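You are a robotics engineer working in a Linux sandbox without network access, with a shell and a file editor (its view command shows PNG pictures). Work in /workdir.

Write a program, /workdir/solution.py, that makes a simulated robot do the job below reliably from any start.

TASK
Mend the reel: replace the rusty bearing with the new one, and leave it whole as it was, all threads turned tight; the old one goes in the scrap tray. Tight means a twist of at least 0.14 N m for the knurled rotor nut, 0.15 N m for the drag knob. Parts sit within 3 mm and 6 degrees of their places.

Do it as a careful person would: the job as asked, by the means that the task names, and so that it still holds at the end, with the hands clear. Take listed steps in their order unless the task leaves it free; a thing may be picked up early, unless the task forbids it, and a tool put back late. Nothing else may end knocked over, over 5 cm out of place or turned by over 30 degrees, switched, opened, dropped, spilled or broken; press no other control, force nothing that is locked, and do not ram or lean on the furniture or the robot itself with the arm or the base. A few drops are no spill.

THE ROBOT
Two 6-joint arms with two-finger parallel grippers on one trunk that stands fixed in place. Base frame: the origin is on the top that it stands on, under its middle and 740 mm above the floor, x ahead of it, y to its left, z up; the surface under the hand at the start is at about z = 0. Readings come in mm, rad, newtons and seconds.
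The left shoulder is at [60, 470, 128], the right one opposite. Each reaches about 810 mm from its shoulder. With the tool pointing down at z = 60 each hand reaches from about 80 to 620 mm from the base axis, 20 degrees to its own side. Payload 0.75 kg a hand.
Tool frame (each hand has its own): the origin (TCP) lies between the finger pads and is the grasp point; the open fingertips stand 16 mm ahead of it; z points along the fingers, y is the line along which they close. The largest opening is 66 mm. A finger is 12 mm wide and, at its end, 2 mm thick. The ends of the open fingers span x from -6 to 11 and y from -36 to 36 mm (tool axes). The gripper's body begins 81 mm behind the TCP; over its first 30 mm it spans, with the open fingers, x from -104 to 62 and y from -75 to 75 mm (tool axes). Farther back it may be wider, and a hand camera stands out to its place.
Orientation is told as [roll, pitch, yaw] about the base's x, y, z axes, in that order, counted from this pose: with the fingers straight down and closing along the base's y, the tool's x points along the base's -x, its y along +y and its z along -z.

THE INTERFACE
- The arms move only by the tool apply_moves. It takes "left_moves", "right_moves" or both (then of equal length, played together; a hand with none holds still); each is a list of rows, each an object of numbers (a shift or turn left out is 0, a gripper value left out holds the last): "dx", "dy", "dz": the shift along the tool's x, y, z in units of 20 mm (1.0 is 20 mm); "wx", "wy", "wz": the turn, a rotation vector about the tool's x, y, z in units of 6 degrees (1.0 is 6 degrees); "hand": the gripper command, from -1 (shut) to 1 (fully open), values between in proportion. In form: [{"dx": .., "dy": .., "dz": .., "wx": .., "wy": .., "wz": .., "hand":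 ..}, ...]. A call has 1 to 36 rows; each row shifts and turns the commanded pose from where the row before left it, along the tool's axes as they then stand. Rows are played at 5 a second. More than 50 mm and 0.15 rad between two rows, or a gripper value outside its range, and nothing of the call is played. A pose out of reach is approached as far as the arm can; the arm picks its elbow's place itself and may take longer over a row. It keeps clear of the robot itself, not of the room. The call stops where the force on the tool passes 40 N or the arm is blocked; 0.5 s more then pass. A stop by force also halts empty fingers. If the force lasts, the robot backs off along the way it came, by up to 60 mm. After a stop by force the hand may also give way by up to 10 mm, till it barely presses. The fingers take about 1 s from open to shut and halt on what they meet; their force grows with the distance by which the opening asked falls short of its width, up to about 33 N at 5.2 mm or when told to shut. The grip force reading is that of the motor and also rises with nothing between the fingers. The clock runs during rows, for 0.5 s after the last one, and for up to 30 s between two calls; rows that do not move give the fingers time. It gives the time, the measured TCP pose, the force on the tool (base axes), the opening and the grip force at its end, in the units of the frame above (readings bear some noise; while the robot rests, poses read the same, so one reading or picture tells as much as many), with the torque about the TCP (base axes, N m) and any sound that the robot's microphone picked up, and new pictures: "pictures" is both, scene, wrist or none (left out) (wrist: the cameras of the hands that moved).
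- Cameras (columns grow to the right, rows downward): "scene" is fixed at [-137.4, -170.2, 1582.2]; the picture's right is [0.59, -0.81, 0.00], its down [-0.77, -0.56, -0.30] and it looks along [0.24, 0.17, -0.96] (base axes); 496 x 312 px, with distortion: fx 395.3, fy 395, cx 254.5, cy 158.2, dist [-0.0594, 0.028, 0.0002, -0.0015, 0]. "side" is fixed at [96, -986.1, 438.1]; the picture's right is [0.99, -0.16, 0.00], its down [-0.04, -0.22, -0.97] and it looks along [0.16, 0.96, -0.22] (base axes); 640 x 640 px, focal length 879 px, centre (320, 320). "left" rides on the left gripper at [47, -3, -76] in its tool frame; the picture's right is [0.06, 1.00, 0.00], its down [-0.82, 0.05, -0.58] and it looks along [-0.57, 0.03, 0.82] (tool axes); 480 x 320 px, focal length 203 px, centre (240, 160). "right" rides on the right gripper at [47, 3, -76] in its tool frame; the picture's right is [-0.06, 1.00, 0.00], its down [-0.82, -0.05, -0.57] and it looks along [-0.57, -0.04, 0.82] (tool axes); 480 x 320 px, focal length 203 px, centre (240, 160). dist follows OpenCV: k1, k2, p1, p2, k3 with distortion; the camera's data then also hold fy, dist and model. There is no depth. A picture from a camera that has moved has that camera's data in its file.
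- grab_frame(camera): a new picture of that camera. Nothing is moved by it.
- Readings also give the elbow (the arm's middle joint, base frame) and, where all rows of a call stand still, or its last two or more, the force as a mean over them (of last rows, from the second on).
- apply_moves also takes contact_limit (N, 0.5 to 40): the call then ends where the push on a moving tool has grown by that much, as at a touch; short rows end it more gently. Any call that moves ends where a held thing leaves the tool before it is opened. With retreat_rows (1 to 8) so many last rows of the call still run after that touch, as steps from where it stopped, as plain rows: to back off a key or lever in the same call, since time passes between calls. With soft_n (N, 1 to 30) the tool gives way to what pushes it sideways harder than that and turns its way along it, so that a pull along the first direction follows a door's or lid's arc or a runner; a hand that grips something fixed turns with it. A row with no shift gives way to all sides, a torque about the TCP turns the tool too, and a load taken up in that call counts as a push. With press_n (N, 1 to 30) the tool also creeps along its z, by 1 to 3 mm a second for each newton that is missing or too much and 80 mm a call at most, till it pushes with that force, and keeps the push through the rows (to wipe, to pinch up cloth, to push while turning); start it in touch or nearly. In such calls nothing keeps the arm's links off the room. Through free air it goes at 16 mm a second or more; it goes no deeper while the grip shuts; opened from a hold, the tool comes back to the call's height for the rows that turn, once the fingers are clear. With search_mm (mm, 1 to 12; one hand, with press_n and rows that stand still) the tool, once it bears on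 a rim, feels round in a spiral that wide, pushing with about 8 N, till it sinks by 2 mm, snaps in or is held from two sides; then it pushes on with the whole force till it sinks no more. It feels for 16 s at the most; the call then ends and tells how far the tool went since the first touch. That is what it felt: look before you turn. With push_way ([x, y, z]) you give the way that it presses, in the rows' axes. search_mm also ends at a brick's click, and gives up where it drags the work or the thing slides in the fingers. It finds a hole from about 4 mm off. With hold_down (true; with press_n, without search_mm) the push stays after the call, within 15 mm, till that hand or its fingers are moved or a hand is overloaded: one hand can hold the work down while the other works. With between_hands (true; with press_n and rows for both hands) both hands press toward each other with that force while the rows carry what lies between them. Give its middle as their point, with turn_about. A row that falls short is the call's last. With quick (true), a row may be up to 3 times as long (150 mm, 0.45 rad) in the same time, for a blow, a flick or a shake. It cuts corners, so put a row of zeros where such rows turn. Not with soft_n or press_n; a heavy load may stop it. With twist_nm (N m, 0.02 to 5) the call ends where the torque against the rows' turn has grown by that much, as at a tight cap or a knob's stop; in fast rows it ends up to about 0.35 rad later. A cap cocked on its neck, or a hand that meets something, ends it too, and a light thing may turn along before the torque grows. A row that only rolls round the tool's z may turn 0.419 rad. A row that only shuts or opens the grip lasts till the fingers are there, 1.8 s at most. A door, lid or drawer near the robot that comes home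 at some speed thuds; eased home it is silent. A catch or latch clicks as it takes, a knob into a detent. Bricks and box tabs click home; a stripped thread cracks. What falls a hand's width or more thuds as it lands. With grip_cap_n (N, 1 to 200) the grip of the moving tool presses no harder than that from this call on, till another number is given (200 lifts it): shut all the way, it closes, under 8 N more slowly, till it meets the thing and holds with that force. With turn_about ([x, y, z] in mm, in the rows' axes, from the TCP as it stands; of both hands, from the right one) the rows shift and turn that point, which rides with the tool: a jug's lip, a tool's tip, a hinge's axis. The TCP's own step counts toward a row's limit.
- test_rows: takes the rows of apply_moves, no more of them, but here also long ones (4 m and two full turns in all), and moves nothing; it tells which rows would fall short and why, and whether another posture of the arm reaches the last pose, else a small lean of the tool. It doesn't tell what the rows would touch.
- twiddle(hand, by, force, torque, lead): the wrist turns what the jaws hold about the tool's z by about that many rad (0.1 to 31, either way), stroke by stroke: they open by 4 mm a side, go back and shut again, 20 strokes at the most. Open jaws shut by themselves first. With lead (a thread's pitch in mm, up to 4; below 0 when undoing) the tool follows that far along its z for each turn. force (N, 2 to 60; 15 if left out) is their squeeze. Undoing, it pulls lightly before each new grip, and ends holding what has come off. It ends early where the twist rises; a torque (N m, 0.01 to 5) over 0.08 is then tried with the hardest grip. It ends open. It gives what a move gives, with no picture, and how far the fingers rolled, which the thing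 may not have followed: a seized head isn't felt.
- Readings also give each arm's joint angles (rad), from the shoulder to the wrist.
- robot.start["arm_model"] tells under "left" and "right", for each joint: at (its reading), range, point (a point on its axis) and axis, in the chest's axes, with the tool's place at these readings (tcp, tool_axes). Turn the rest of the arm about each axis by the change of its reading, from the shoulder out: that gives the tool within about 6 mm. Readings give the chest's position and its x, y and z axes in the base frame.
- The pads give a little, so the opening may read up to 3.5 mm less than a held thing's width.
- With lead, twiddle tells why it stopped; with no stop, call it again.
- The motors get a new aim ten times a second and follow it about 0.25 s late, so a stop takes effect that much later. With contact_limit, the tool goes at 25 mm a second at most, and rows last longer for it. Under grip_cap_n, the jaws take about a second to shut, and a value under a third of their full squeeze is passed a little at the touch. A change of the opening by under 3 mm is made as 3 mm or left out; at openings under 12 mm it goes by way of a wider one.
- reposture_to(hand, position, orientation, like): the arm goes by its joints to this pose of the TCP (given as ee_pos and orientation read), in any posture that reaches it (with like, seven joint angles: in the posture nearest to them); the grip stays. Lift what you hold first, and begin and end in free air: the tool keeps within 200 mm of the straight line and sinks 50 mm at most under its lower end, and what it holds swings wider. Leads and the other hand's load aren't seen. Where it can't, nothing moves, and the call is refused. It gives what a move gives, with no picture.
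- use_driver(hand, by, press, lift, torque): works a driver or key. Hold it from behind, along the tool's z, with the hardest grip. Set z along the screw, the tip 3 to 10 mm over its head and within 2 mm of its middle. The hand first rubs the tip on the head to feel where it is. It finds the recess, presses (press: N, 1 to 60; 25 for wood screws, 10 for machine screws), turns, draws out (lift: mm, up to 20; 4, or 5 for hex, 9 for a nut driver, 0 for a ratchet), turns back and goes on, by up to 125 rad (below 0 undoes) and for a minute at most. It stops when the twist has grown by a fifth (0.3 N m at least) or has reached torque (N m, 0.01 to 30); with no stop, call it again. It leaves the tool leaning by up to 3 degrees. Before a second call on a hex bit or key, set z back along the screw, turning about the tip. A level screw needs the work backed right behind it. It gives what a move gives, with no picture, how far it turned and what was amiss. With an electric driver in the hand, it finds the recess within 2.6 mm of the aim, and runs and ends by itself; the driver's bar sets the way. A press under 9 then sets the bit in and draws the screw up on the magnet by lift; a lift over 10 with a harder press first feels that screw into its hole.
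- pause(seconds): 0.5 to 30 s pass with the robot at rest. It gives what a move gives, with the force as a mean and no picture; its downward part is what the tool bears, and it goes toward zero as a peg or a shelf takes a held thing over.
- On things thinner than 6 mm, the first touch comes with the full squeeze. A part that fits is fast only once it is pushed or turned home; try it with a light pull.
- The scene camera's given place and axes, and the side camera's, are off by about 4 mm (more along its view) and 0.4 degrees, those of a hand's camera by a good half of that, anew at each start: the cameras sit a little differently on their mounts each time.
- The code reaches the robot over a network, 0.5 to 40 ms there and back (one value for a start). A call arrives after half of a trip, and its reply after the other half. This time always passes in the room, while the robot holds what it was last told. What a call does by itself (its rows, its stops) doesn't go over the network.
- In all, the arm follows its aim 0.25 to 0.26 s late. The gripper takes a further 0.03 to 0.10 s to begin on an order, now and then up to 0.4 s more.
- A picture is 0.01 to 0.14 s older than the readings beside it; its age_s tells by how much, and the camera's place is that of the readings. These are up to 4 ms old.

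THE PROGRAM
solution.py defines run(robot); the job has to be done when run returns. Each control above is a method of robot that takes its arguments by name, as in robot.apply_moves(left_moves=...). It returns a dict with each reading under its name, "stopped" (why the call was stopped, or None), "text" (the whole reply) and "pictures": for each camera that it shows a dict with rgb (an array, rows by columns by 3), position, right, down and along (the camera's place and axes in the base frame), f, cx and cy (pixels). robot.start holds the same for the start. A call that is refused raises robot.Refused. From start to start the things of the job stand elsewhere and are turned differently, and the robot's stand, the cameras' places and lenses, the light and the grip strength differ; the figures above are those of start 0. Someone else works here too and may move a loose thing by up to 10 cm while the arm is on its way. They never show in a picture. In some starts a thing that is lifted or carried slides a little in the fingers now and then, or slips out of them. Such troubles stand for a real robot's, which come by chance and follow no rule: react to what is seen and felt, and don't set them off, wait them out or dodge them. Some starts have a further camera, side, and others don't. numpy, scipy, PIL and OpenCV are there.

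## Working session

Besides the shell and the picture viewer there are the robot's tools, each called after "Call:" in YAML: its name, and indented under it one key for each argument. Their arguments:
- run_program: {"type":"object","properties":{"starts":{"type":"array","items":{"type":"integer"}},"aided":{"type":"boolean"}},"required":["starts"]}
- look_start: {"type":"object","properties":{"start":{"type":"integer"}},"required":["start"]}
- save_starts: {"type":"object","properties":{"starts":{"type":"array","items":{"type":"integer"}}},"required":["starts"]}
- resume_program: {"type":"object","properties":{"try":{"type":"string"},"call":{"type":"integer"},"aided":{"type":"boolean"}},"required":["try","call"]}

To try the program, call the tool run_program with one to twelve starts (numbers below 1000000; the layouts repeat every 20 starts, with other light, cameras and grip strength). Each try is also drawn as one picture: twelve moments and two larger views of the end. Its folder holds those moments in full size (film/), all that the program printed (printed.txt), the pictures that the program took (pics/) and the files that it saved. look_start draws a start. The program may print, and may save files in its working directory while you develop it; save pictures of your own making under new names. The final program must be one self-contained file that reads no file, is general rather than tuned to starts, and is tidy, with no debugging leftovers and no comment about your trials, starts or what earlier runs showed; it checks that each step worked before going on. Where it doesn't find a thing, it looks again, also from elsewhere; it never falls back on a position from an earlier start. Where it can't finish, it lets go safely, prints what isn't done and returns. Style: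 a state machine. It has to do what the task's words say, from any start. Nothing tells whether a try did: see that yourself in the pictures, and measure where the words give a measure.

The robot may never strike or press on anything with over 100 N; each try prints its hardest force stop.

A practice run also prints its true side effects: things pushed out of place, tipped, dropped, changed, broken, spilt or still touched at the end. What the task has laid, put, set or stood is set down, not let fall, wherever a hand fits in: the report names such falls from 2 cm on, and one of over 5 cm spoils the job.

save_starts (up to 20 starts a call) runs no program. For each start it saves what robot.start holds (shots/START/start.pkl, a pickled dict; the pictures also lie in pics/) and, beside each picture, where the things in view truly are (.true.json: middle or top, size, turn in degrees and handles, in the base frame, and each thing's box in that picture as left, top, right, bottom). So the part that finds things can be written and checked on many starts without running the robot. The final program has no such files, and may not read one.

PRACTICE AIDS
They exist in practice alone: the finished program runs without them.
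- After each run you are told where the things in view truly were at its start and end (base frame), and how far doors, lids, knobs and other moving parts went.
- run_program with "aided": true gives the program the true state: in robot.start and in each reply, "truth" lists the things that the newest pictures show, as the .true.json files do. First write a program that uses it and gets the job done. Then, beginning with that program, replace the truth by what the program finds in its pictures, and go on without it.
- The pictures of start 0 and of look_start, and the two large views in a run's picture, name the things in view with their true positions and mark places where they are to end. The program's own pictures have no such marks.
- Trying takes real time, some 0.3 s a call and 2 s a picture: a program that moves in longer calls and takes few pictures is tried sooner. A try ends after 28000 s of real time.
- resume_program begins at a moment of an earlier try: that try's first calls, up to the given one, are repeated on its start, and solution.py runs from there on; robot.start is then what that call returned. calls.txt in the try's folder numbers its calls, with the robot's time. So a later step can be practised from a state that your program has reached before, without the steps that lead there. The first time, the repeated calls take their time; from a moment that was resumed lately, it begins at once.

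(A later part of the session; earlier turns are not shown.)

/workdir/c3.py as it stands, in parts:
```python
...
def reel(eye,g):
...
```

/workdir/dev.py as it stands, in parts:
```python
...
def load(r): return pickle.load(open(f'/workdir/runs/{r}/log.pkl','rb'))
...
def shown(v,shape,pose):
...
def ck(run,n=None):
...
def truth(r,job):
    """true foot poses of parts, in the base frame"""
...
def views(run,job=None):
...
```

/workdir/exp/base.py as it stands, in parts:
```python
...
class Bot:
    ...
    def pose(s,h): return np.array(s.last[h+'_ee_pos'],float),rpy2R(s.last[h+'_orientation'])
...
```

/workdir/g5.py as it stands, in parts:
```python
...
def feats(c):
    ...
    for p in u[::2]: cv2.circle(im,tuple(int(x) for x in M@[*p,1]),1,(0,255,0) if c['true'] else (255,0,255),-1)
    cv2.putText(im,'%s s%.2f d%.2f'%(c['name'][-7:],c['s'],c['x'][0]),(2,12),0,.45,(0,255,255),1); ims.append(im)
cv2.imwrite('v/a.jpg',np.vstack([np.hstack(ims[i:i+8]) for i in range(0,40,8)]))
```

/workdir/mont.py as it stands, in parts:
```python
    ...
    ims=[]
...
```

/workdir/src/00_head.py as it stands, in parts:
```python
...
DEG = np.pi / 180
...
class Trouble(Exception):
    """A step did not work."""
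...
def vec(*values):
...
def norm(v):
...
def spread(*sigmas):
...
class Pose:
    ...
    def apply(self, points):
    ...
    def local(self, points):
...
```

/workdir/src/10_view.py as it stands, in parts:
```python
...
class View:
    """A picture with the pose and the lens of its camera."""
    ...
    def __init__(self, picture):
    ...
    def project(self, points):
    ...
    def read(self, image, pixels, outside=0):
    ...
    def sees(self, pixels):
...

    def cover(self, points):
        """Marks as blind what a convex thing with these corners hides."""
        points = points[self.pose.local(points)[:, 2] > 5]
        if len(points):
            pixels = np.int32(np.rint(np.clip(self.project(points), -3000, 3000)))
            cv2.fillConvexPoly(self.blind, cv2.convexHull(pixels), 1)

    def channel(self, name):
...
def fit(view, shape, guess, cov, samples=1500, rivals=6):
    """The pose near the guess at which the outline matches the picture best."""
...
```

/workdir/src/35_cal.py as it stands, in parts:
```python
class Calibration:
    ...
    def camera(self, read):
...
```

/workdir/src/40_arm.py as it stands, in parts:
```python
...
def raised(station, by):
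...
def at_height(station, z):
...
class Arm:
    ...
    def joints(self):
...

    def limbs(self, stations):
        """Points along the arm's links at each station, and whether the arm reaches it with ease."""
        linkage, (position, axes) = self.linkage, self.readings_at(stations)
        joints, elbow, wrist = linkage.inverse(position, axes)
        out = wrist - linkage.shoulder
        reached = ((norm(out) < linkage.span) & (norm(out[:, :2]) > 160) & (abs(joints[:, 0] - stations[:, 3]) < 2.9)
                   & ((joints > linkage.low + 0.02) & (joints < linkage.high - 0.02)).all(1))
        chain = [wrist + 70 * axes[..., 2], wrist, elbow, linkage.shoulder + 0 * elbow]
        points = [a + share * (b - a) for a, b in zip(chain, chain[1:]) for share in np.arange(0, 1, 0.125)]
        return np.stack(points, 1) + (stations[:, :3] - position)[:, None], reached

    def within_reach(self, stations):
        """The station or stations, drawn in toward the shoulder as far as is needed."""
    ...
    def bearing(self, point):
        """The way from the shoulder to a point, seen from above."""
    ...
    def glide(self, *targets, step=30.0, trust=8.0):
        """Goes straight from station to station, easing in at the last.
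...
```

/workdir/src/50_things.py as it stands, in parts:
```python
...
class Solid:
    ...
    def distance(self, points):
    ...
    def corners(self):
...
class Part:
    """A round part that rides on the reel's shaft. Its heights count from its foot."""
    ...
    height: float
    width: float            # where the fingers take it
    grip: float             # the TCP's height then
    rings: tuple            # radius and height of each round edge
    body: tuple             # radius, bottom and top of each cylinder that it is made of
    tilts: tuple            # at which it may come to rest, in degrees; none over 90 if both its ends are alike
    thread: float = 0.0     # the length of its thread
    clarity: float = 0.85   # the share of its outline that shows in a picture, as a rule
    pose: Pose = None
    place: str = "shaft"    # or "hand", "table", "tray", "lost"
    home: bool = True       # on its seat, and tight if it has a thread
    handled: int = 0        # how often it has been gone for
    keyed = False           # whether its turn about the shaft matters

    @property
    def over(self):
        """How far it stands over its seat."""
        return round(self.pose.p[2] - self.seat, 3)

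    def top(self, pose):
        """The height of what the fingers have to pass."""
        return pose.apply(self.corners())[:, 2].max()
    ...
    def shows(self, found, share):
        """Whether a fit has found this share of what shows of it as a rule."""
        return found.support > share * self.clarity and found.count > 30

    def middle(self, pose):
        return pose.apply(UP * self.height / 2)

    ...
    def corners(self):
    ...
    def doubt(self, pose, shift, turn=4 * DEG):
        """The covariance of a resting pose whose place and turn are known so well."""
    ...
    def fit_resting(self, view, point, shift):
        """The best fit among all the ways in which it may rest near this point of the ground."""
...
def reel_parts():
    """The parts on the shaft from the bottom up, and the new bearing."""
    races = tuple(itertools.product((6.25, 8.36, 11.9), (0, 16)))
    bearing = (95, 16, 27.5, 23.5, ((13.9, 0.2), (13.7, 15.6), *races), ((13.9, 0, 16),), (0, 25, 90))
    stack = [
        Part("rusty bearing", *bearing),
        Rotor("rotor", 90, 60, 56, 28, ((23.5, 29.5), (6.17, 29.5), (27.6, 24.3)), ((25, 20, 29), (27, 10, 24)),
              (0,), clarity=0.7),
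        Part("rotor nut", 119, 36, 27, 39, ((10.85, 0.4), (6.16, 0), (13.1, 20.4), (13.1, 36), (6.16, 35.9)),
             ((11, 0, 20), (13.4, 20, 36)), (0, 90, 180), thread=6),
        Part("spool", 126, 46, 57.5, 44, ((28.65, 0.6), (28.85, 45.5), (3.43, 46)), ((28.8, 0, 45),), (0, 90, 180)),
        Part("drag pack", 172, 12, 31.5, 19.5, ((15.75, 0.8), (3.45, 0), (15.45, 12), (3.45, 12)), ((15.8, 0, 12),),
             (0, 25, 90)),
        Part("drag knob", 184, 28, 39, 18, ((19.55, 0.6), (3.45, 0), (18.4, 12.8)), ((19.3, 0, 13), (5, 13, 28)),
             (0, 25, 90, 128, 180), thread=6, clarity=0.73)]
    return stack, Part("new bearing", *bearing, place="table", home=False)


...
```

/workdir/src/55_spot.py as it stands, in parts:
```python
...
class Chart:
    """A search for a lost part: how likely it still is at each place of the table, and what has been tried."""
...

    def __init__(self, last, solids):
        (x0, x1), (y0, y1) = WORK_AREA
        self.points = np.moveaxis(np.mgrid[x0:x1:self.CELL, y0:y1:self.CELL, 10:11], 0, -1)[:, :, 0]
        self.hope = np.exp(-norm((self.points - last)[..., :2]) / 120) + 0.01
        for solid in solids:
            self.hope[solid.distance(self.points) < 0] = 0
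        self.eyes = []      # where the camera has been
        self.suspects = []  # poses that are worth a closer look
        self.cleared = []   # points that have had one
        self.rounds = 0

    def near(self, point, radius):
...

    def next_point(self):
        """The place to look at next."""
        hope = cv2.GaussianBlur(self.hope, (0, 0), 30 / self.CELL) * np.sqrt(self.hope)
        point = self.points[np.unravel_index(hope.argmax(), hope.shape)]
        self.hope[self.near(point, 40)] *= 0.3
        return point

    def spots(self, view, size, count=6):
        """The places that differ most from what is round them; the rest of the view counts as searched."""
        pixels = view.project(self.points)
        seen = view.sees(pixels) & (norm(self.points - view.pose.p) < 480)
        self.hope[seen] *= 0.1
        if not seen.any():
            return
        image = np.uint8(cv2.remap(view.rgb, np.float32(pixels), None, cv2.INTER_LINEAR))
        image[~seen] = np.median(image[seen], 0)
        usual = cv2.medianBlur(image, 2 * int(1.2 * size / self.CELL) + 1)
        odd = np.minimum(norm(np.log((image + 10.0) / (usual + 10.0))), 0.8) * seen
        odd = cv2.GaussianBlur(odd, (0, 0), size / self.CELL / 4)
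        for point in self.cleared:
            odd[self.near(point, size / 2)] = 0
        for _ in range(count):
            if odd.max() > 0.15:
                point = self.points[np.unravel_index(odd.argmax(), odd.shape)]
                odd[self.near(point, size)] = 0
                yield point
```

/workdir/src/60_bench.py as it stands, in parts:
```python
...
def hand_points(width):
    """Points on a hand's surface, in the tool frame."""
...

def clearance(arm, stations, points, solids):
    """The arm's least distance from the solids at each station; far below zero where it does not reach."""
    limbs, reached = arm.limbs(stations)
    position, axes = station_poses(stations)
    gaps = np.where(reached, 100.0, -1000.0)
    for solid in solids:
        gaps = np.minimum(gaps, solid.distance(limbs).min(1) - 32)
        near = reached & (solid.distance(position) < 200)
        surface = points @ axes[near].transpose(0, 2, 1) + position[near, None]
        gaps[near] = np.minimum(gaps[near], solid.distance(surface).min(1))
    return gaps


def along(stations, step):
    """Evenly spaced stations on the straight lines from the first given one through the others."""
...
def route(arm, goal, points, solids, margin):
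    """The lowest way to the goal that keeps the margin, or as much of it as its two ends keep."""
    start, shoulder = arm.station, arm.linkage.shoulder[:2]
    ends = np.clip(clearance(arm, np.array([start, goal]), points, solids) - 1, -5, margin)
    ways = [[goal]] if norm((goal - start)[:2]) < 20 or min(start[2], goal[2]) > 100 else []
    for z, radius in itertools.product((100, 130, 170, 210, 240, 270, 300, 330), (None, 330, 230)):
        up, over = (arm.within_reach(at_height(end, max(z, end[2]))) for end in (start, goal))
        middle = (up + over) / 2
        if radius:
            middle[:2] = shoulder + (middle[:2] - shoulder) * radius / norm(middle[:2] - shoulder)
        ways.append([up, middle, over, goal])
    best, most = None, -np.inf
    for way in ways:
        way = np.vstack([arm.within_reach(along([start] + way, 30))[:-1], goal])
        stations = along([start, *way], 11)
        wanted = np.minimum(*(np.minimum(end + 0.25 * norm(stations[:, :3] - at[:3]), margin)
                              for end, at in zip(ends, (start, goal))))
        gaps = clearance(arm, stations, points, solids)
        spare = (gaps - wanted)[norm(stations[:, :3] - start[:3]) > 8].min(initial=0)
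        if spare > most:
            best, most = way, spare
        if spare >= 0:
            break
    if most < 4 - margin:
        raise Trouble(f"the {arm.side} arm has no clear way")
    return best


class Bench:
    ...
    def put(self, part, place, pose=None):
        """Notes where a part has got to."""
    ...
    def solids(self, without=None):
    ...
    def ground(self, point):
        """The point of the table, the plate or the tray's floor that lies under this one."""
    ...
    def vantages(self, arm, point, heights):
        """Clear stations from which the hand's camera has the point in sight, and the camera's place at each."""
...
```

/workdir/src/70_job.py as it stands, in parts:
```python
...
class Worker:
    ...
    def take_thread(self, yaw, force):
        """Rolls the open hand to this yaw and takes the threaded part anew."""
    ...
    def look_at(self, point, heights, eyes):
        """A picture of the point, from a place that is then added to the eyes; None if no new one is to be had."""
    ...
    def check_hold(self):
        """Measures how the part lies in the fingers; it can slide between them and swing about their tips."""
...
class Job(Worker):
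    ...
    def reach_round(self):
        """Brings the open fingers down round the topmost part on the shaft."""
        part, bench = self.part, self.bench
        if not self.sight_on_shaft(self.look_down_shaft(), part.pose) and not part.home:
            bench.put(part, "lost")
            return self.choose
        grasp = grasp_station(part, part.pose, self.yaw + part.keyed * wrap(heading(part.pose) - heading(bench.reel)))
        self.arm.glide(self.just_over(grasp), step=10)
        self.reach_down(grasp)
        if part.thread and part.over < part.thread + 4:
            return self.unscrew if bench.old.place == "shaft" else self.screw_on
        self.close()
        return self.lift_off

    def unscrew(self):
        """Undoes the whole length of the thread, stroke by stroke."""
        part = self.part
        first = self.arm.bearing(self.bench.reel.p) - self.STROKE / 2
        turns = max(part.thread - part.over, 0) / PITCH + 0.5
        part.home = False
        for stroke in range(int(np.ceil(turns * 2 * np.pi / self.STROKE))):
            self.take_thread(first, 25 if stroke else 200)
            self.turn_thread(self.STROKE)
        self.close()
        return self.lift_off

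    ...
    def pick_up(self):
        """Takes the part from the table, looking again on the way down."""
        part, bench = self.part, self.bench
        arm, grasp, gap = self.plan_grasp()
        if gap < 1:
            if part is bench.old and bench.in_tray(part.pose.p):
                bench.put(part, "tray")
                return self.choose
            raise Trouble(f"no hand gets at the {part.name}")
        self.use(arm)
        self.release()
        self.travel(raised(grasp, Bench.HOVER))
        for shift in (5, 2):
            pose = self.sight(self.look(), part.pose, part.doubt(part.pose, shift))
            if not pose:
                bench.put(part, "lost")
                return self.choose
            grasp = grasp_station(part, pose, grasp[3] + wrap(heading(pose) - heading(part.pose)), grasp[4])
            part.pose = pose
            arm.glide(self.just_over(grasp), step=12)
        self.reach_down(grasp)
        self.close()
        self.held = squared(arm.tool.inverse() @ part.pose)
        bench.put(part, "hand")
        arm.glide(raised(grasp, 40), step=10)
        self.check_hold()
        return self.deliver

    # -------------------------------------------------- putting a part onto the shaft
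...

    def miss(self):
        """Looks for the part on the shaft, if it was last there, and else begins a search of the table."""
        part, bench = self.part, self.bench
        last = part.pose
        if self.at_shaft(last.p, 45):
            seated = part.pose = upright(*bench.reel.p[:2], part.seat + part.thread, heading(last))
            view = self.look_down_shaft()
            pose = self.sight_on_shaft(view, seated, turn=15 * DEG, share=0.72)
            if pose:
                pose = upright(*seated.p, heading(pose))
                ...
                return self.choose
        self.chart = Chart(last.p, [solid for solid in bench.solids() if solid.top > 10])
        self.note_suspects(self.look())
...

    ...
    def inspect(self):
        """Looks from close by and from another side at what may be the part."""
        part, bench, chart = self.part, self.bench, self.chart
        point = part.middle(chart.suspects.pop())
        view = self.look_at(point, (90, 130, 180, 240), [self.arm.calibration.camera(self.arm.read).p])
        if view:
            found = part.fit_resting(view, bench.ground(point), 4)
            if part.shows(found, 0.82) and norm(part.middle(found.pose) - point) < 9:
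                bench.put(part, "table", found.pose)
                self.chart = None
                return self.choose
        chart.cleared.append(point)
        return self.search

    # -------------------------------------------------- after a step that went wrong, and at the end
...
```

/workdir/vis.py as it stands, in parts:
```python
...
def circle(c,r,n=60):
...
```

```bash
cd /workdir && cat > g6.py <<'E'
exec(open('g5.py').read().split("rows=[]")[0])
J={}
for c in C:
    part=P[c['name']]; c['x']=feats(c); c['s']=c['f'].support/part.clarity
    key=(c['run'],c['n'])
    if key not in J: J[key]=ck(c['run'],max(c['n'],30)).bench
    b=J[key]; me=[p for p in b.parts if p.name==c['name']][0]
    m=part.middle(c['f'].pose); c['room']=min(s.distance(m) for s in b.solids(without=me) if s.top>10)-min(part.height,part.width)/2
    c['far']=norm(m-c['pose'].p)
for c in C:
    if c['true']: print('T',c['run'][-9:],c['n'],c['name'],'s%.2f n%d d%.2f view%.2f room%.0f far%.0f'%(c['s'],c['f'].count,c['x'][0],c['x'][3],c['room'],c['far']))
F=sorted([c for c in C if not c['true'] and c['s']>.68 and c['f'].count>22 and c['x'][0]>.13 and c['x'][3]>.7 and c['room']>-3],key=lambda c:-c['s'])
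for c in F: print('F',c['run'][-9:],c['n'],c['name'],'s%.2f n%d d%.2f view%.2f room%.0f far%.0f'%(c['s'],c['f'].count,c['x'][0],c['x'][3],c['room'],c['far']))
print(len(C),len({(c['run'],c['n']) for c in C}))
ims=[]
for c in F[:40]:
    v=View(dict(c['pic'],rgb=c['rgb'])); v.pose=c['pose']; v.blind=c['blind']; u=shown(v,P[c['name']].outline,c['f'].pose); m=u.mean(0); k=100/(np.ptp(u,axis=0).max()+8)
    M=np.array([[k,0,100-k*m[0]],[0,k,100-k*m[1]]]); rgb=v.rgb*np.where(v.blind>0,.5,1)[...,None]; im=cv2.warpAffine(np.uint8(255*(rgb[...,::-1]/255)**.7),M,(200,200),flags=cv2.INTER_CUBIC)
    for p in u[::2]: cv2.circle(im,tuple(int(x) for x in M@[*p,1]),1,(0,255,0) if c['true'] else (255,0,255),-1)
    cv2.putText(im,'%s s%.2f d%.2f'%(c['name'][-7:],c['s'],c['x'][0]),(2,12),0,.45,(0,255,255),1); ims.append(im)
while len(ims)%8: ims.append(0*ims[0])
cv2.imwrite('v/a.jpg',np.vstack([np.hstack(ims[i:i+8]) for i in range(0,len(ims),8)]))
E
python g6.py
```

```text
T 19_start9 88 drag knob s1.21 n68 d0.29 view1.00 room79 far299
T 19_start9 90 drag knob s1.21 n68 d0.32 view1.00 room79 far300
T 19_start9 92 drag knob s1.25 n61 d0.24 view1.00 room79 far302
T 19_start9 96 drag knob s1.27 n77 d0.30 view1.00 room79 far212
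T 19_start9 98 drag knob s1.26 n77 d0.35 view1.00 room79 far160
T 9_start10 120 drag pack s1.15 n40 d0.94 view0.72 room-2 far311
T 9_start10 128 drag pack s1.16 n54 d0.88 view0.67 room-2 far218
T 9_start10 130 drag pack s1.14 n55 d0.96 view0.67 room-1 far166
T 19_start9 131 drag pack s1.18 n39 d0.97 view1.00 room85 far307
T 19_start9 133 drag pack s1.00 n50 d1.09 view1.00 room86 far310
T 19_start9 135 drag pack s1.01 n54 d0.88 view1.00 room86 far311
T 19_start9 139 drag pack s1.08 n70 d0.98 view1.00 room86 far219
T 19_start9 141 drag pack s1.10 n74 d1.16 view1.00 room86 far169
T 19_start9 310 rotor s1.29 n121 d0.22 view1.00 room49 far286
T 19_start9 312 rotor s1.33 n126 d0.21 view1.00 room48 far285
T 19_start9 314 rotor s1.24 n116 d0.23 view1.00 room49 far284
T 19_start9 318 rotor s1.19 n116 d0.30 view1.00 room49 far193
T 19_start9 320 rotor s1.15 n116 d0.31 view1.00 room48 far145
T 20_start4 615 spool s1.07 n69 d0.30 view1.00 room33 far154
T 20_start4 618 spool s1.07 n70 d0.29 view1.00 room33 far151
T 18_start2 15 new bearing s0.83 n54 d0.46 view1.00 room194 far487
T 0_start19 10 new bearing s0.81 n56 d0.42 view1.00 room48 far392
T 0_start19 12 new bearing s0.88 n18 d0.66 view0.36 room48 far378
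T 0_start19 15 new bearing s0.97 n71 d0.41 view1.00 room48 far358
T 0_start14 335 rusty bearing s1.17 n147 d0.19 view1.00 room50 far162
T 0_start14 339 rusty bearing s0.72 n59 d0.21 view1.00 room50 far358
T 0_start14 341 rusty bearing s0.77 n70 d0.23 view1.00 room49 far295
T 0_start14 345 rusty bearing s0.97 n116 d0.19 view1.00 room51 far224
T 0_start14 348 rusty bearing s1.06 n132 d0.19 view1.00 room51 far154
T 0_start14 350 rusty bearing s1.01 n129 d0.17 view1.00 room51 far110
T 19_start9 260 rotor nut s0.95 n66 d0.50 view1.00 room93 far339
T 19_start9 268 rotor nut s1.03 n83 d0.59 view1.00 room94 far213
T 19_start9 270 rotor nut s1.01 n99 d0.60 view1.00 room93 far164
T 9_start12 82 drag knob s1.15 n53 d0.43 view1.00 room71 far314
T 9_start12 84 drag knob s1.10 n56 d0.48 view1.00 room71 far311
T 9_start12 86 drag knob s1.19 n60 d0.32 view1.00 room71 far312
T 9_start12 90 drag knob s1.20 n69 d0.53 view1.00 room70 far225
T 9_start12 92 drag knob s1.18 n73 d0.59 view1.00 room70 far174
T 9_start11 242 rotor nut s1.13 n80 d0.41 view1.00 room122 far314
T 9_start11 246 rotor nut s1.14 n62 d0.42 view1.00 room121 far327
T 19_start9 173 spool s1.11 n71 d0.28 view1.00 room29 far296
T 19_start9 175 spool s1.18 n67 d0.29 view1.00 room29 far289
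T 19_start9 175 spool s1.18 n64 d0.29 view1.00 room29 far289
T 19_start9 177 spool s1.12 n75 d0.29 view1.00 room29 far297
T 19_start9 177 spool s1.13 n73 d0.29 view1.00 room29 far297
T 19_start9 181 spool s1.13 n70 d0.29 view1.00 room29 far202
T 19_start9 183 spool s1.10 n71 d0.26 view1.00 room29 far153
T 20_start1 440 new bearing s0.74 n67 d0.69 view1.00 room68 far269
T 20_start1 449 new bearing s0.89 n89 d0.56 view1.00 room68 far247
T 20_start1 458 new bearing s0.99 n128 d0.53 view1.00 room68 far178
T 0_start16 17 new bearing s0.89 n43 d0.64 view0.68 room-0 far315
T 0_start16 21 new bearing s0.77 n52 d0.40 view0.85 room-0 far317
T 0_start16 24 new bearing s0.84 n55 d0.42 view0.76 room-3 far303
F 20_start1 473 new bearing s1.11 n31 d0.22 view1.00 room-2 far390
F 18_start0 19 new bearing s1.05 n24 d0.16 view0.77 room-1 far337
F 9_start12 90 drag knob s1.02 n41 d0.15 view1.00 room4 far269
F 9_start12 90 drag knob s1.02 n41 d0.20 view0.99 room12 far252
F 0_start16 10 new bearing s1.00 n23 d0.14 view0.96 room2 far396
F 18_start2 25 new bearing s0.99 n27 d0.27 view1.00 room-3 far331
F 19_start9 139 drag pack s0.99 n26 d0.23 view1.00 room-1 far423
F 19_start9 90 drag knob s0.99 n41 d0.41 view0.92 room13 far336
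F 18_start2 21 new bearing s0.97 n33 d0.22 view1.00 room-3 far333
F 0_start13 345 rusty bearing s0.95 n38 d1.27 view0.92 room9 far365
F 0_start13 343 rusty bearing s0.93 n27 d0.16 view0.82 room2 far472
F 20_start1 440 new bearing s0.92 n50 d0.13 view1.00 room-2 far288
F 9_start10 120 drag pack s0.92 n28 d0.21 view0.96 room6 far350
F 18_start0 10 new bearing s0.90 n23 d0.15 view1.00 room-2 far430
F 9_start12 82 drag knob s0.89 n32 d0.18 view1.00 room9 far352
F 20_start4 618 spool s0.89 n34 d0.13 view1.00 room54 far455
F 0_start19 19 new bearing s0.88 n30 d0.18 view1.00 room-2 far442
F 0_start19 12 new bearing s0.88 n41 d0.16 view1.00 room24 far368
F 0_start19 24 new bearing s0.88 n41 d0.14 view1.00 room1 far396
F 18_start2 15 new bearing s0.87 n34 d0.25 view1.00 room-1 far373
F 0_start19 24 new bearing s0.85 n34 d0.16 view1.00 room-3 far415
F 0_start13 343 rusty bearing s0.85 n31 d0.14 view0.92 room10 far437
F 19_start9 264 rotor nut s0.84 n37 d0.65 view0.97 room85 far345
F 19_start9 312 rotor s0.83 n28 d0.15 view0.70 room0 far399
F 0_start16 10 new bearing s0.82 n23 d0.20 view1.00 room-3 far442
F 0_start19 15 new bearing s0.81 n49 d0.19 view1.00 room-1 far425
F 18_start0 24 new bearing s0.81 n31 d0.14 view1.00 room-2 far355
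F 0_start16 17 new bearing s0.81 n24 d0.23 view0.85 room10 far258
F 20_start4 618 spool s0.81 n37 d0.15 view1.00 room20 far416
F 0_start19 17 new bearing s0.80 n26 d0.13 view1.00 room4 far340
F 0_start13 343 rusty bearing s0.80 n36 d0.21 view1.00 room3 far380
F 19_start9 88 drag knob s0.80 n28 d0.15 view1.00 room6 far341
F 0_start13 345 rusty bearing s0.80 n57 d0.16 view0.89 room3 far364
F 18_start2 10 new bearing s0.78 n24 d0.18 view1.00 room0 far394
F 18_start0 19 new bearing s0.78 n28 d0.18 view1.00 room-3 far381
F 20_start1 458 new bearing s0.78 n45 d0.15 view1.00 room-2 far158
F 0_start14 294 rusty bearing s0.77 n42 d0.31 view0.80 room23 far399
F 9_start10 130 drag pack s0.76 n42 d0.40 view0.74 room1 far174
F 0_start16 21 new bearing s0.75 n25 d0.17 view1.00 room-2 far383
F 9_start12 84 drag knob s0.75 n28 d0.18 view0.98 room13 far354
F 18_start0 10 new bearing s0.75 n23 d0.14 view0.99 room9 far397
F 18_start0 12 new bearing s0.75 n23 d0.24 view0.95 room9 far358
F 9_start10 128 drag pack s0.75 n33 d0.24 view0.93 room8 far303
F 0_start19 21 new bearing s0.75 n45 d0.13 view1.00 room-3 far400
F 9_start10 122 drag pack s0.74 n27 d0.35 view0.86 room4 far326
F 18_start0 24 new bearing s0.73 n31 d0.16 view1.00 room-3 far341
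F 0_start14 345 rusty bearing s0.72 n25 d0.14 view1.00 room-1 far192
F 0_start19 17 new bearing s0.72 n31 d0.27 view0.79 room7 far255
F 0_start16 15 new bearing s0.71 n41 d0.38 view1.00 room0 far364
F 0_start19 12 new bearing s0.70 n25 d0.17 view0.91 room28 far378
F 0_start13 345 rusty bearing s0.69 n36 d0.14 view1.00 room6 far337
F 0_start19 24 new bearing s0.69 n48 d0.15 view1.00 room-2 far395
552 92
```

View /workdir/v/a.jpg

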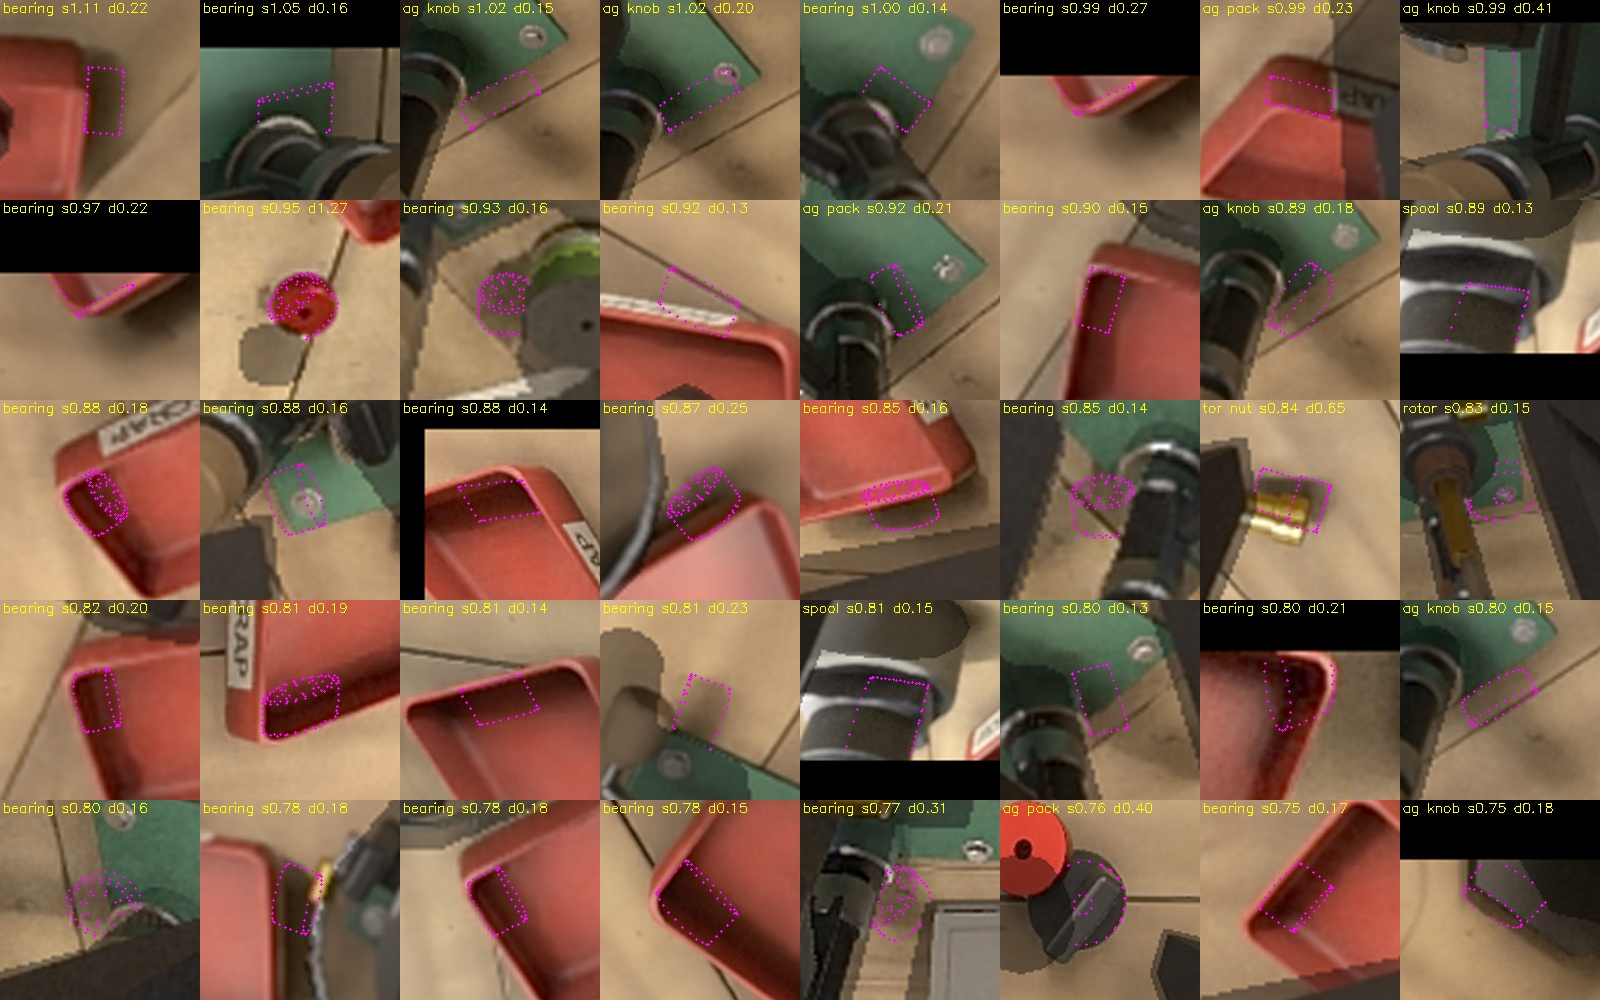

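```bash
cd /workdir && python - <<'E'
import re
def sub(f,a,b,n=1):
    s=open(f).read(); assert s.count(a)>=1,(f,a); 
    if n==1: assert s.count(a)==1,(f,a,s.count(a))
    open(f,'w').write(s.replace(a,b))
sub('src/40_arm.py','''    def limbs(self, stations):
        """Points along the arm's links at each station, and whether the arm reaches it with ease."""''','''    def limbs(self, stations, stretch=0.0):
        """Points along the arm's links at each station, and whether it is within easy reach plus the stretch."""''')
sub('src/40_arm.py','''        reached = ((norm(out) < linkage.span) & (norm(out[:, :2]) > 160) & (abs(joints[:, 0] - stations[:, 3]) < 2.9)
''','''        reached = ((norm(out) < linkage.span + stretch) & (norm(out[:, :2]) > 160 - stretch)
                   & (abs(joints[:, 0] - stations[:, 3]) < 2.9 + stretch / 100)
''')
sub('src/60_bench.py','def clearance(arm, stations, points, solids):','def clearance(arm, stations, points, solids, stretch=0.0):')
sub('src/60_bench.py','arm.limbs(stations)','arm.limbs(stations, stretch)')
sub('src/60_bench.py','np.array([start, goal]), points, solids) - 1','np.array([start, goal]), points, solids, 11) - 1')
sub('src/60_bench.py','gaps = clearance(arm, stations, points, solids)\n        spare','gaps = clearance(arm, stations, points, solids, 11)\n        spare')
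E
cat > n2.py <<'E'
from dev import *
rng=np.random.default_rng(1); bad=0; tot=0; t0=time.time()
for run,n in (('020_start1',439),('020_start4',600),('020_start13',300),('020_start14',150),('020_start16',400),('020_start19',200)):
    job=ck(run,n); b=job.bench
    for a in job.arms:
        S=[]
        for _ in range(12):
            p=vec(rng.uniform(0,450),rng.uniform(-300,450),10); s,e=b.vantages(a,p,(90,130,180,240))
            if len(s): S+=[s[np.argmin(norm(e-p))],s[rng.integers(len(s))]]
        for _ in range(14):
            s,g=S[rng.integers(len(S))]+np.r_[rng.normal(0,2,3),0,0],S[rng.integers(len(S))]
            class A2(Arm): station=s
            a.__class__=A2; tot+=1
            try: route(a,g,hand_points(66),b.solids(),14)
            except Trouble: bad+=1; print(run,a.side,s[:3],s[3]/DEG,'->',g[:3],g[3]/DEG,clearance(a,np.array([s,g]),hand_points(66),b.solids(),11),b.reel.p,b.leaflet.p)
print(bad,tot,time.time()-t0)
E
python n2.py
```

```text
020_start1 left [130.73 -91.65  90.22] -186.8482871726226 -> [326.89 -20.93  90.  ] -61.476212696803245 [12.37 44.11] [190.4  100.88  -0.  ] [366.58 414.84   0.  ]
020_start19 left [151.23 126.14 239.7 ] -140.49159514880319 -> [162.55 -59.55 130.  ] -185.85521045052798 [42.93 16.18] [247.73 146.88  -0.  ] [490.26 533.61   0.  ]
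2 168 30.531060934066772
```

```bash
cd /workdir && cat > n3.py <<'E'
from dev import *
import inspect
for run,n,s,g in (('020_start1',439,(130.73,-91.65,90.22,-186.85*DEG,0),(326.89,-20.93,90,-61.47*DEG,0)),('020_start19',200,(151.23,126.14,239.7,-140.49*DEG,0),(162.55,-59.55,130,-185.855*DEG,0))):
    job=ck(run,n); b=job.bench; arm=job.main; start,goal=vec(*s),vec(*g); shoulder=arm.linkage.shoulder[:2]
    for z, radius in itertools.product((100, 170, 240, 330), (None, 330)):
        up, over = (arm.within_reach(at_height(end, max(z, end[2]))) for end in (start, goal))
        middle = (up + over) / 2
        if radius: middle[:2] = shoulder + (middle[:2] - shoulder) * radius / norm(middle[:2] - shoulder)
        way = np.vstack([arm.within_reach(along([start,up,middle,over,goal], 30))[:-1], goal]); st = along([start, *way], 11)
        G=np.array([clearance(arm,st,hand_points(66),[so],11) for so in b.solids()]); i,j=np.unravel_index(G.argmin(),G.shape)
        print(z,radius,'min %.1f solid %d'%(G.min(),i),st[j][:3],round(st[j][3]/DEG),j,len(st))
E
python n3.py
```

```text
100 None min 2.4 solid 0 [129.33 -80.79 100.  ] -187 1 69
100 330 min -15.8 solid 0 [140.4   -6.24 100.  ] -166 12 69
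170 None min -18.5 solid 0 [126.09 -55.29 170.  ] -187 8 84
170 330 min -22.1 solid 0 [133.07 -22.   170.  ] -175 14 84
240 None min -30.8 solid 0 [121.4  -18.97 240.  ] -187 17 102
240 330 min -30.8 solid 0 [121.4  -18.97 240.  ] -187 17 102
330 None min -38.9 solid 0 [117.33  11.64 274.05] -187 22 126
330 330 min -38.9 solid 0 [117.33  11.64 274.05] -187 22 126
100 None min 3.1 solid 0 [158.78   2.35 166.57] -171 16 26
100 330 min -3.3 solid 0 [148.31  35.5  155.14] -175 25 38
170 None min 3.1 solid 0 [158.71   2.73 193.23] -171 16 29
170 330 min -3.4 solid 0 [148.25  35.82 185.97] -175 25 41
240 None min 1.0 solid 0 [154.95   2.45 240.  ] -178 20 37
240 330 min -5.0 solid 0 [147.79  34.45 240.  ] -178 24 43
330 None min -7.8 solid 0 [147.18  23.62 288.33] -186 40 60
330 330 min -7.8 solid 0 [147.18  23.62 288.33] -186 40 60
```

```bash
cd /workdir && cat > sub.py <<'E'
def sub(f,a,b,n=1):
    f='/workdir/src/'+f; s=open(f).read(); assert s.count(a)==n,(f,a,s.count(a))
    open(f,'w').write(s.replace(a,b))
E
python - <<'E'
from sub import sub
sub('60_bench.py','''    for z, radius in itertools.product((100, 130, 170, 210, 240, 270, 300, 330), (None, 330, 230)):
        up, over = (arm.within_reach(at_height(end, max(z, end[2]))) for end in (start, goal))
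''','''    for untwist, z, radius in itertools.product((0, 1), (100, 130, 170, 210, 240, 270, 300, 330), (None, 330, 230)):
        up, over = (arm.within_reach(vec(*end[:2], max(z, end[2]), arm.bearing(end) if untwist else end[3], end[4]))
                    for end in (start, goal))
''')
E
python n2.py
```

```text
0 168 43.001227378845215
```

```bash
cd /workdir && python - <<'E'
from sub import sub
sub('10_view.py','''    def cover(self, points):
        """Marks as blind what a convex thing with these corners hides."""
        points = points[self.pose.local(points)[:, 2] > 5]
        if len(points):
            pixels = np.int32(np.rint(np.clip(self.project(points), -3000, 3000)))
            cv2.fillConvexPoly(self.blind, cv2.convexHull(pixels), 1)
''','''    def silhouette(self, points):
        """A mask of what a convex thing with these corners hides."""
        mask, points = np.zeros_like(self.blind), points[self.pose.local(points)[:, 2] > 5]
        if len(points):
            pixels = np.int32(np.rint(np.clip(self.project(points), -3000, 3000)))
            cv2.fillConvexPoly(mask, cv2.convexHull(pixels), 1)
        return mask

    def cover(self, points):
        self.blind |= self.silhouette(points)

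    def contrast(self, points):
        """How far the colours on a convex thing with these corners lie from all of those round it."""
        mask = self.silhouette(points)
        depth, gap = (cv2.distanceTransform(side, cv2.DIST_L2, 3) * (self.blind == 0) for side in (mask, 1 - mask))
        image = np.log(cv2.GaussianBlur(self.rgb, (0, 0), 0.8) + 12)
        image -= image.mean(2, keepdims=True) / 2
        on, around = image[depth > 1.5], image[(gap > 2.5) & (gap < 3 + 0.35 * np.sqrt(mask.sum()))]
        if min(len(on), len(around)) < 20:
            return 0.0
        on, around = on[::len(on) // 200 + 1], around[::len(around) // 400 + 1]
        return np.median(np.percentile(norm(on[:, None] - around), 5, axis=1))
''')
sub('50_things.py','''    def middle(self, pose):''','''    def evidence(self, view, found):
        """How strongly a fit speaks for it, by edges and colours: about 10 from close by, under 3 for a mere likeness."""
        contrast = view.contrast(found.pose.apply(Part.corners(self)))
        return found.count * max(found.support / self.clarity - 0.55, 0) * np.clip(1.4 * contrast - 0.07, 0, 0.35)

    def middle(self, pose):''')
E
cat > g7.py <<'E'
from dev import *
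C=pickle.load(open('/tmp/cands0.pk','rb'))+pickle.load(open('/tmp/cands1.pk','rb'))
st,new=reel_parts(); P={p.name:p for p in st+[new]}; J={}
for c in C:
    v=View(dict(c['pic'],rgb=c['rgb'])); v.pose=c['pose']; v.blind=c['blind']; part=P[c['name']]
    c['e']=part.evidence(v,c['f']); c['s']=c['f'].support/part.clarity
    key=(c['run'],c['n'])
    if key not in J: J[key]=ck(c['run'],max(c['n'],30)).bench
    b=J[key]; me=[p for p in b.parts if p.name==c['name']][0]
    m=part.middle(c['f'].pose); c['room']=min(s.distance(m) for s in b.solids(without=me) if s.top>10)-min(part.height,part.width)/2
    c['far']=norm(m-c['pose'].p)
print('T',[(round(c['e'],1),round(c['far'])) for c in sorted([c for c in C if c['true']],key=lambda c:c['e'])])
for c in sorted([c for c in C if not c['true']],key=lambda c:-c['e'])[:40]: print('F',c['run'][-9:],c['n'],c['name'],'e%.1f s%.2f n%d room%.0f far%.0f'%(c['e'],c['s'],c['f'].count,c['room'],c['far']))
E
python g7.py | sed 's/np.float[0-9]*//g'
```

```text
T [((2.1), 378), ((2.4), 358), ((3.4), 295), ((4.1), 317), ((4.4), 269), ((5.1), 315), ((5.2), 392), ((5.2), 487), ((5.6), 303), ((7.8), 310), ((8.4), 311), ((8.6), 307), ((8.7), 311), ((9.2), 339), ((9.7), 224), ((10.5), 358), ((10.5), 247), ((10.7), 110), ((10.7), 311), ((11.2), 154), ((11.2), 314), ((11.3), 166), ((11.3), 153), ((11.4), 218), ((11.8), 302), ((11.9), 151), ((12.4), 154), ((12.7), 296), ((12.8), 327), ((13.1), 219), ((13.3), 202), ((13.5), 312), ((13.5), 289), ((13.9), 213), ((14.0), 289), ((14.3), 169), ((14.3), 297), ((14.6), 297), ((15.0), 299), ((15.0), 284), ((15.6), 225), ((15.7), 300), ((16.0), 174), ((16.0), 164), ((16.4), 314), ((18.7), 193), ((19.0), 162), ((19.0), 160), ((19.4), 212), ((19.7), 178), ((20.9), 285), ((23.4), 286), ((24.4), 145)]
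F 0_start13 345 rusty bearing e8.6 s0.92 n66 room-5 far288
F 19_start9 90 drag knob e6.2 s0.99 n41 room13 far336
F 0_start13 345 rusty bearing e5.3 s0.95 n38 room9 far365
F 0_start16 15 new bearing e4.4 s0.85 n42 room-5 far362
F 9_start12 90 drag knob e4.3 s1.02 n41 room4 far269
F 0_start16 17 new bearing e4.2 s0.95 n30 room-0 far322
F 20_start1 440 new bearing e4.2 s0.95 n49 room-10 far304
F 0_start19 10 new bearing e4.2 s1.09 n24 room3 far443
F 19_start9 96 drag knob e4.1 s1.14 n49 room11 far277
F 20_start1 473 new bearing e4.0 s1.11 n31 room-2 far390
F 9_start12 90 drag knob e3.8 s1.02 n41 room12 far252
F 19_start9 264 rotor nut e3.7 s0.84 n37 room85 far345
F 20_start4 618 spool e3.5 s0.88 n30 room-16 far415
F 18_start2 25 new bearing e3.5 s0.99 n27 room-3 far331
F 19_start9 268 rotor nut e3.3 s0.94 n24 room-5 far427
F 0_start14 294 rusty bearing e3.3 s0.77 n42 room23 far399
F 19_start9 92 drag knob e3.3 s1.07 n28 room3 far327
F 18_start2 15 new bearing e3.2 s0.87 n34 room-1 far373
F 9_start10 130 drag pack e3.1 s0.76 n42 room1 far174
F 19_start9 139 drag pack e3.0 s0.99 n26 room-1 far423
F 18_start2 21 new bearing e3.0 s0.97 n33 room-3 far333
F 9_start10 122 drag pack e2.9 s1.01 n18 room-7 far306
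F 18_start2 15 new bearing e2.8 s0.88 n24 room-9 far429
F 20_start1 473 new bearing e2.7 s0.85 n26 room-9 far376
F 19_start9 141 drag pack e2.6 s1.00 n22 room1 far247
F 18_start2 21 new bearing e2.5 s0.93 n27 room-7 far329
F 0_start19 15 new bearing e2.5 s0.81 n49 room-1 far425
F 19_start9 131 drag pack e2.5 s0.81 n31 room-7 far430
F 9_start10 120 drag pack e2.4 s0.92 n28 room6 far350
F 0_start16 21 new bearing e2.4 s0.96 n35 room-3 far358
F 0_start14 343 rusty bearing e2.4 s0.97 n24 room-3 far234
F 0_start19 17 new bearing e2.4 s0.90 n29 room-9 far470
F 0_start14 341 rusty bearing e2.3 s0.98 n25 room-7 far296
F 0_start16 15 new bearing e2.3 s0.71 n41 room0 far364
F 19_start9 90 drag knob e2.3 s1.01 n14 room-11 far406
F 0_start13 345 rusty bearing e2.2 s0.80 n57 room3 far364
F 9_start12 86 drag knob e2.2 s1.08 n22 room10 far342
F 0_start19 12 new bearing e2.2 s0.88 n41 room24 far368
F 19_start9 264 rotor nut e2.1 s0.78 n28 room-3 far305
F 19_start9 139 drag pack e2.1 s0.99 n16 room0 far269
```

```bash
cd /workdir && cat > g8.py <<'E'
from dev import *
import collections
R=collections.defaultdict(list); ims=[]
for run in sorted(glob.glob('runs/01[89]*')+glob.glob('runs/020*')):
    run=run[5:]
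    try: job=ck(run,60)
    except Exception as e: continue
    if not job.bench.reel: continue
    for n,a,v,r in views(run,job):
        T=truth(r,job)
        for p in (job.bench.old,job.bench.new):
            if p.name in T and T[p.name][0].p[2]<8 and T[p.name][1]<5 and a.width>35:
                pose=T[p.name][0]; d=norm(pose.p-v.pose.p)
                if d>260 or not v.sees(v.project(pose.apply(Part.corners(p)))).all(): continue
                f=fit(v,p.outline,pose,spread(4,4,2,.01,.01,.001),300,2)
                if f.support<.6: continue
                m=v.silhouette(f.pose.apply(Part.corners(p))); m=cv2.erode(m,np.ones((3,3)))
                px=v.rgb[m>0]+5; q=px[:,2]/px[:,0]
                R[p.name].append((run,np.median(q),np.percentile(q,80),px[:,2].mean()/px[:,0].mean()))
for k,L in R.items():
    A=np.array([l[1:] for l in L]); print(k,len(L),'min',A.min(0),'max',A.max(0),'med',np.median(A,0))
E
time python g8.py
```

```text
rusty bearing 39 min [0.45 0.52 0.45] max [0.57 0.69 0.58] med [0.49 0.6  0.5 ]
new bearing 38 min [0.72 1.12 0.94] max [1.47 2.6  1.58] med [1.08 2.14 1.23]
real	0m14.507s
user	0m12.557s
sys	0m0.858s
```

```bash
cd /workdir && python - <<'E'
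from sub import sub
sub('10_view.py','''    def contrast(self, points):
        """How far the colours on a convex thing with these corners lie from all of those round it."""
        mask = self.silhouette(points)
        depth, gap = (cv2.distanceTransform(side, cv2.DIST_L2, 3) * (self.blind == 0) for side in (mask, 1 - mask))
        image = np.log(cv2.GaussianBlur(self.rgb, (0, 0), 0.8) + 12)
        image -= image.mean(2, keepdims=True) / 2
        on, around = image[depth > 1.5], image[(gap > 2.5) & (gap < 3 + 0.35 * np.sqrt(mask.sum()))]
        if min(len(on), len(around)) < 20:
            return 0.0
        on, around = on[::len(on) // 200 + 1], around[::len(around) // 400 + 1]
        return np.median(np.percentile(norm(on[:, None] - around), 5, axis=1))
''','''    def colours(self, points):
        """Samples of the colours on a convex thing with these corners, and of those round it."""
        mask = self.silhouette(points)
        depth, gap = (cv2.distanceTransform(side, cv2.DIST_L2, 3) * (self.blind == 0) for side in (mask, 1 - mask))
        image = cv2.GaussianBlur(self.rgb, (0, 0), 0.8) + 12
        on, around = image[depth > 1.5], image[(gap > 2.5) & (gap < 3 + 0.35 * np.sqrt(mask.sum()))]
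        return on[::len(on) // 200 + 1], around[::len(around) // 400 + 1]
''')
sub('50_things.py','''        """How strongly a fit speaks for it, by edges and colours: about 10 from close by, under 3 for a mere likeness."""
        contrast = view.contrast(found.pose.apply(Part.corners(self)))
''','''        """How strongly a fit's edges and colours speak for it: about 12 from close by, 3 for a mere likeness."""
        on, around = view.colours(found.pose.apply(Part.corners(self)))
        if min(len(on), len(around)) < 20 or not self.blue[0] < np.percentile(on[:, 2] / on[:, 0], 80) < self.blue[1]:
            return 0.0
        ratios = np.log(on[:, None] / around)
        contrast = np.median(np.percentile(norm(ratios - ratios.mean(2, keepdims=True) / 2), 5, axis=1))
''')
sub('50_things.py','''    pose: Pose = None
''','''    blue: tuple = (0, 99)   # the limits of blue over red where it is bluest
    pose: Pose = None
''')
sub('50_things.py','''    handled: int = 0        # how often it has been gone for
''','''    handled: int = 0        # how often it has been gone for
    blanks: tuple = ()      # points at which it has been looked for in vain
''')
sub('50_things.py','Part("rusty bearing", *bearing),','Part("rusty bearing", *bearing, blue=(0, 0.97)),')
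sub('50_things.py','Part("new bearing", *bearing, place','Part("new bearing", *bearing, blue=(0.73, 99), place')
sub('50_things.py','found.count > 30','found.count > 22')
sub('55_spot.py','''    def __init__(self, last, solids):''','''    def __init__(self, part, solids):
        self.part = part''')
sub('55_spot.py','norm((self.points - last)[..., :2]) / 120','norm((self.points - part.pose.p)[..., :2]) / 120')
sub('55_spot.py','''        self.cleared = []   # points that have had one
''','')
sub('55_spot.py','''    def next_point(self):''','''    def worth(self, points):
        """The weight of a sign at these points: less far from where the part was last, or where it was not found."""
        blanks = sum(norm((points - blank)[..., :2]) < 0.6 * self.part.width for blank in self.part.blanks)
        return 0.5 ** blanks * np.interp(norm((points - self.part.pose.p)[..., :2]), (120, 500), (1, 0.7))

    def next_point(self):''')
sub('55_spot.py','def spots(self, view, size, count=6):','def spots(self, view, count=6):')
sub('55_spot.py','''        pixels = view.project(self.points)
        seen''','''        pixels, size = view.project(self.points), self.part.width
        seen''')
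sub('55_spot.py','''        odd = cv2.GaussianBlur(odd, (0, 0), size / self.CELL / 4)
        for point in self.cleared:
            odd[self.near(point, size / 2)] = 0
''','''        odd = cv2.GaussianBlur(odd, (0, 0), size / self.CELL / 4) * self.worth(self.points)
''')
sub('55_spot.py','odd.max() > 0.15','odd.max() > 0.11')
sub('70_job.py','''        self.chart = Chart(last.p, [solid''','''        part.pose = last
        self.chart = Chart(part, [solid''')
sub('70_job.py','''        part, bench = self.part, self.bench
        bench.mask(view)
        fits = [part.fit_resting(view, bench.ground(point), 0.2 * part.width)
                for point in self.chart.spots(view, part.width)]
        fits = sorted((found for found in fits if part.shows(found, 0.82)), key=lambda found: found.support)
        self.chart.suspects = [found.pose for found in fits[-3:]]
''','''        part, bench, chart = self.part, self.bench, self.chart
        bench.mask(view)
        fits = [part.fit_resting(view, bench.ground(point), 0.2 * part.width) for point in chart.spots(view)]
        signs = sorted((part.evidence(view, found) * chart.worth(found.pose.p), *part.middle(found.pose))
                       for found in fits)
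        chart.suspects = [vec(*point) for strength, *point in signs[-2:] if strength > 2.5]
''')
sub('55_spot.py','self.suspects = []  # poses that','self.suspects = []  # points that')
sub('70_job.py','''        """Looks from close by and from another side at what may be the part."""
        part, bench, chart = self.part, self.bench, self.chart
        point = part.middle(chart.suspects.pop())
        view = self.look_at(point, (90, 130, 180, 240), [self.arm.calibration.camera(self.arm.read).p])
        if view:
            found = part.fit_resting(view, bench.ground(point), 4)
            if part.shows(found, 0.82) and norm(part.middle(found.pose) - point) < 9:
                bench.put(part, "table", found.pose)
                self.chart = None
                return self.choose
        chart.cleared.append(point)
        return self.search
''','''        """Looks from close by at what may be the part, and from a further side if that leaves a doubt."""
        part, bench = self.part, self.bench
        point, eyes, total = self.chart.suspects.pop(), [], 0
        for needed in (8, 11):
            view = self.look_at(point, (90, 130, 180, 240), eyes)
            if not view:
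                break
            bench.mask(view)
            found = part.fit_resting(view, bench.ground(point), 5)
            evidence = part.evidence(view, found)
            total += evidence
            if evidence < 3:
                break
            if total > needed:
                bench.put(part, "table", found.pose)
                self.chart = None
                return self.choose
        part.blanks += (point,)
        return self.search
''')
sub('70_job.py','''            raise Trouble(f"no hand gets at the {part.name}")
''','''            self.lose()
            raise Trouble(f"no hand gets at the {part.name}")
''')
sub('70_job.py','''            if not pose:
                bench.put(part, "lost")
                return self.choose
            grasp =''','''            if not pose:
                return self.lose()
            grasp =''')
sub('70_job.py','''        arm.glide(raised(grasp, 40), step=10)
        self.check_hold()
''','''        arm.glide(raised(grasp, 40), step=10)
        self.check_hold()
        part.blanks = ()
''')
sub('70_job.py','''    def miss(self):''','''    def lose(self):
        """Gives up the place at which the part was thought to be."""
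        self.part.blanks += (self.part.middle(self.part.pose),)
        self.bench.put(self.part, "lost")
        return self.choose

    def miss(self):''')
sub('70_job.py','self.take_thread(first, 25 if stroke else 200)','self.take_thread(first, 25 if part.over else 200)')
sub('70_job.py','for stroke in range(int(np.ceil','for _ in range(int(np.ceil')
E
grep -n "def look_at" -A18 src/70_job.py
```

```text
213:    def look_at(self, point, heights, eyes):
214-        """A picture of the point, from a place that is then added to the eyes; None if no new one is to be had."""
215-        options = []
216-        for arm in self.arms:
217-            for station, eye in zip(*self.bench.vantages(arm, point, heights)):
218-                if all(norm(eye - other) > 45 for other in eyes):
219-                    cost = norm(eye - point) + 10 * abs(station[3] - arm.bearing(point)) + 150 * (arm is not self.arm)
220-                    options.append((cost, arm, station, eye))
221-        if not options:
222-            return None
223-        _, arm, station, eye = min(options, key=lambda option: option[0])
224-        eyes.append(eye)
225-        self.use(arm)
226-        arm.grip(66)
227-        self.travel(station)
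228-        return self.look()
229-
230-    def look_down_shaft(self):
231-        self.use(self.main)
```

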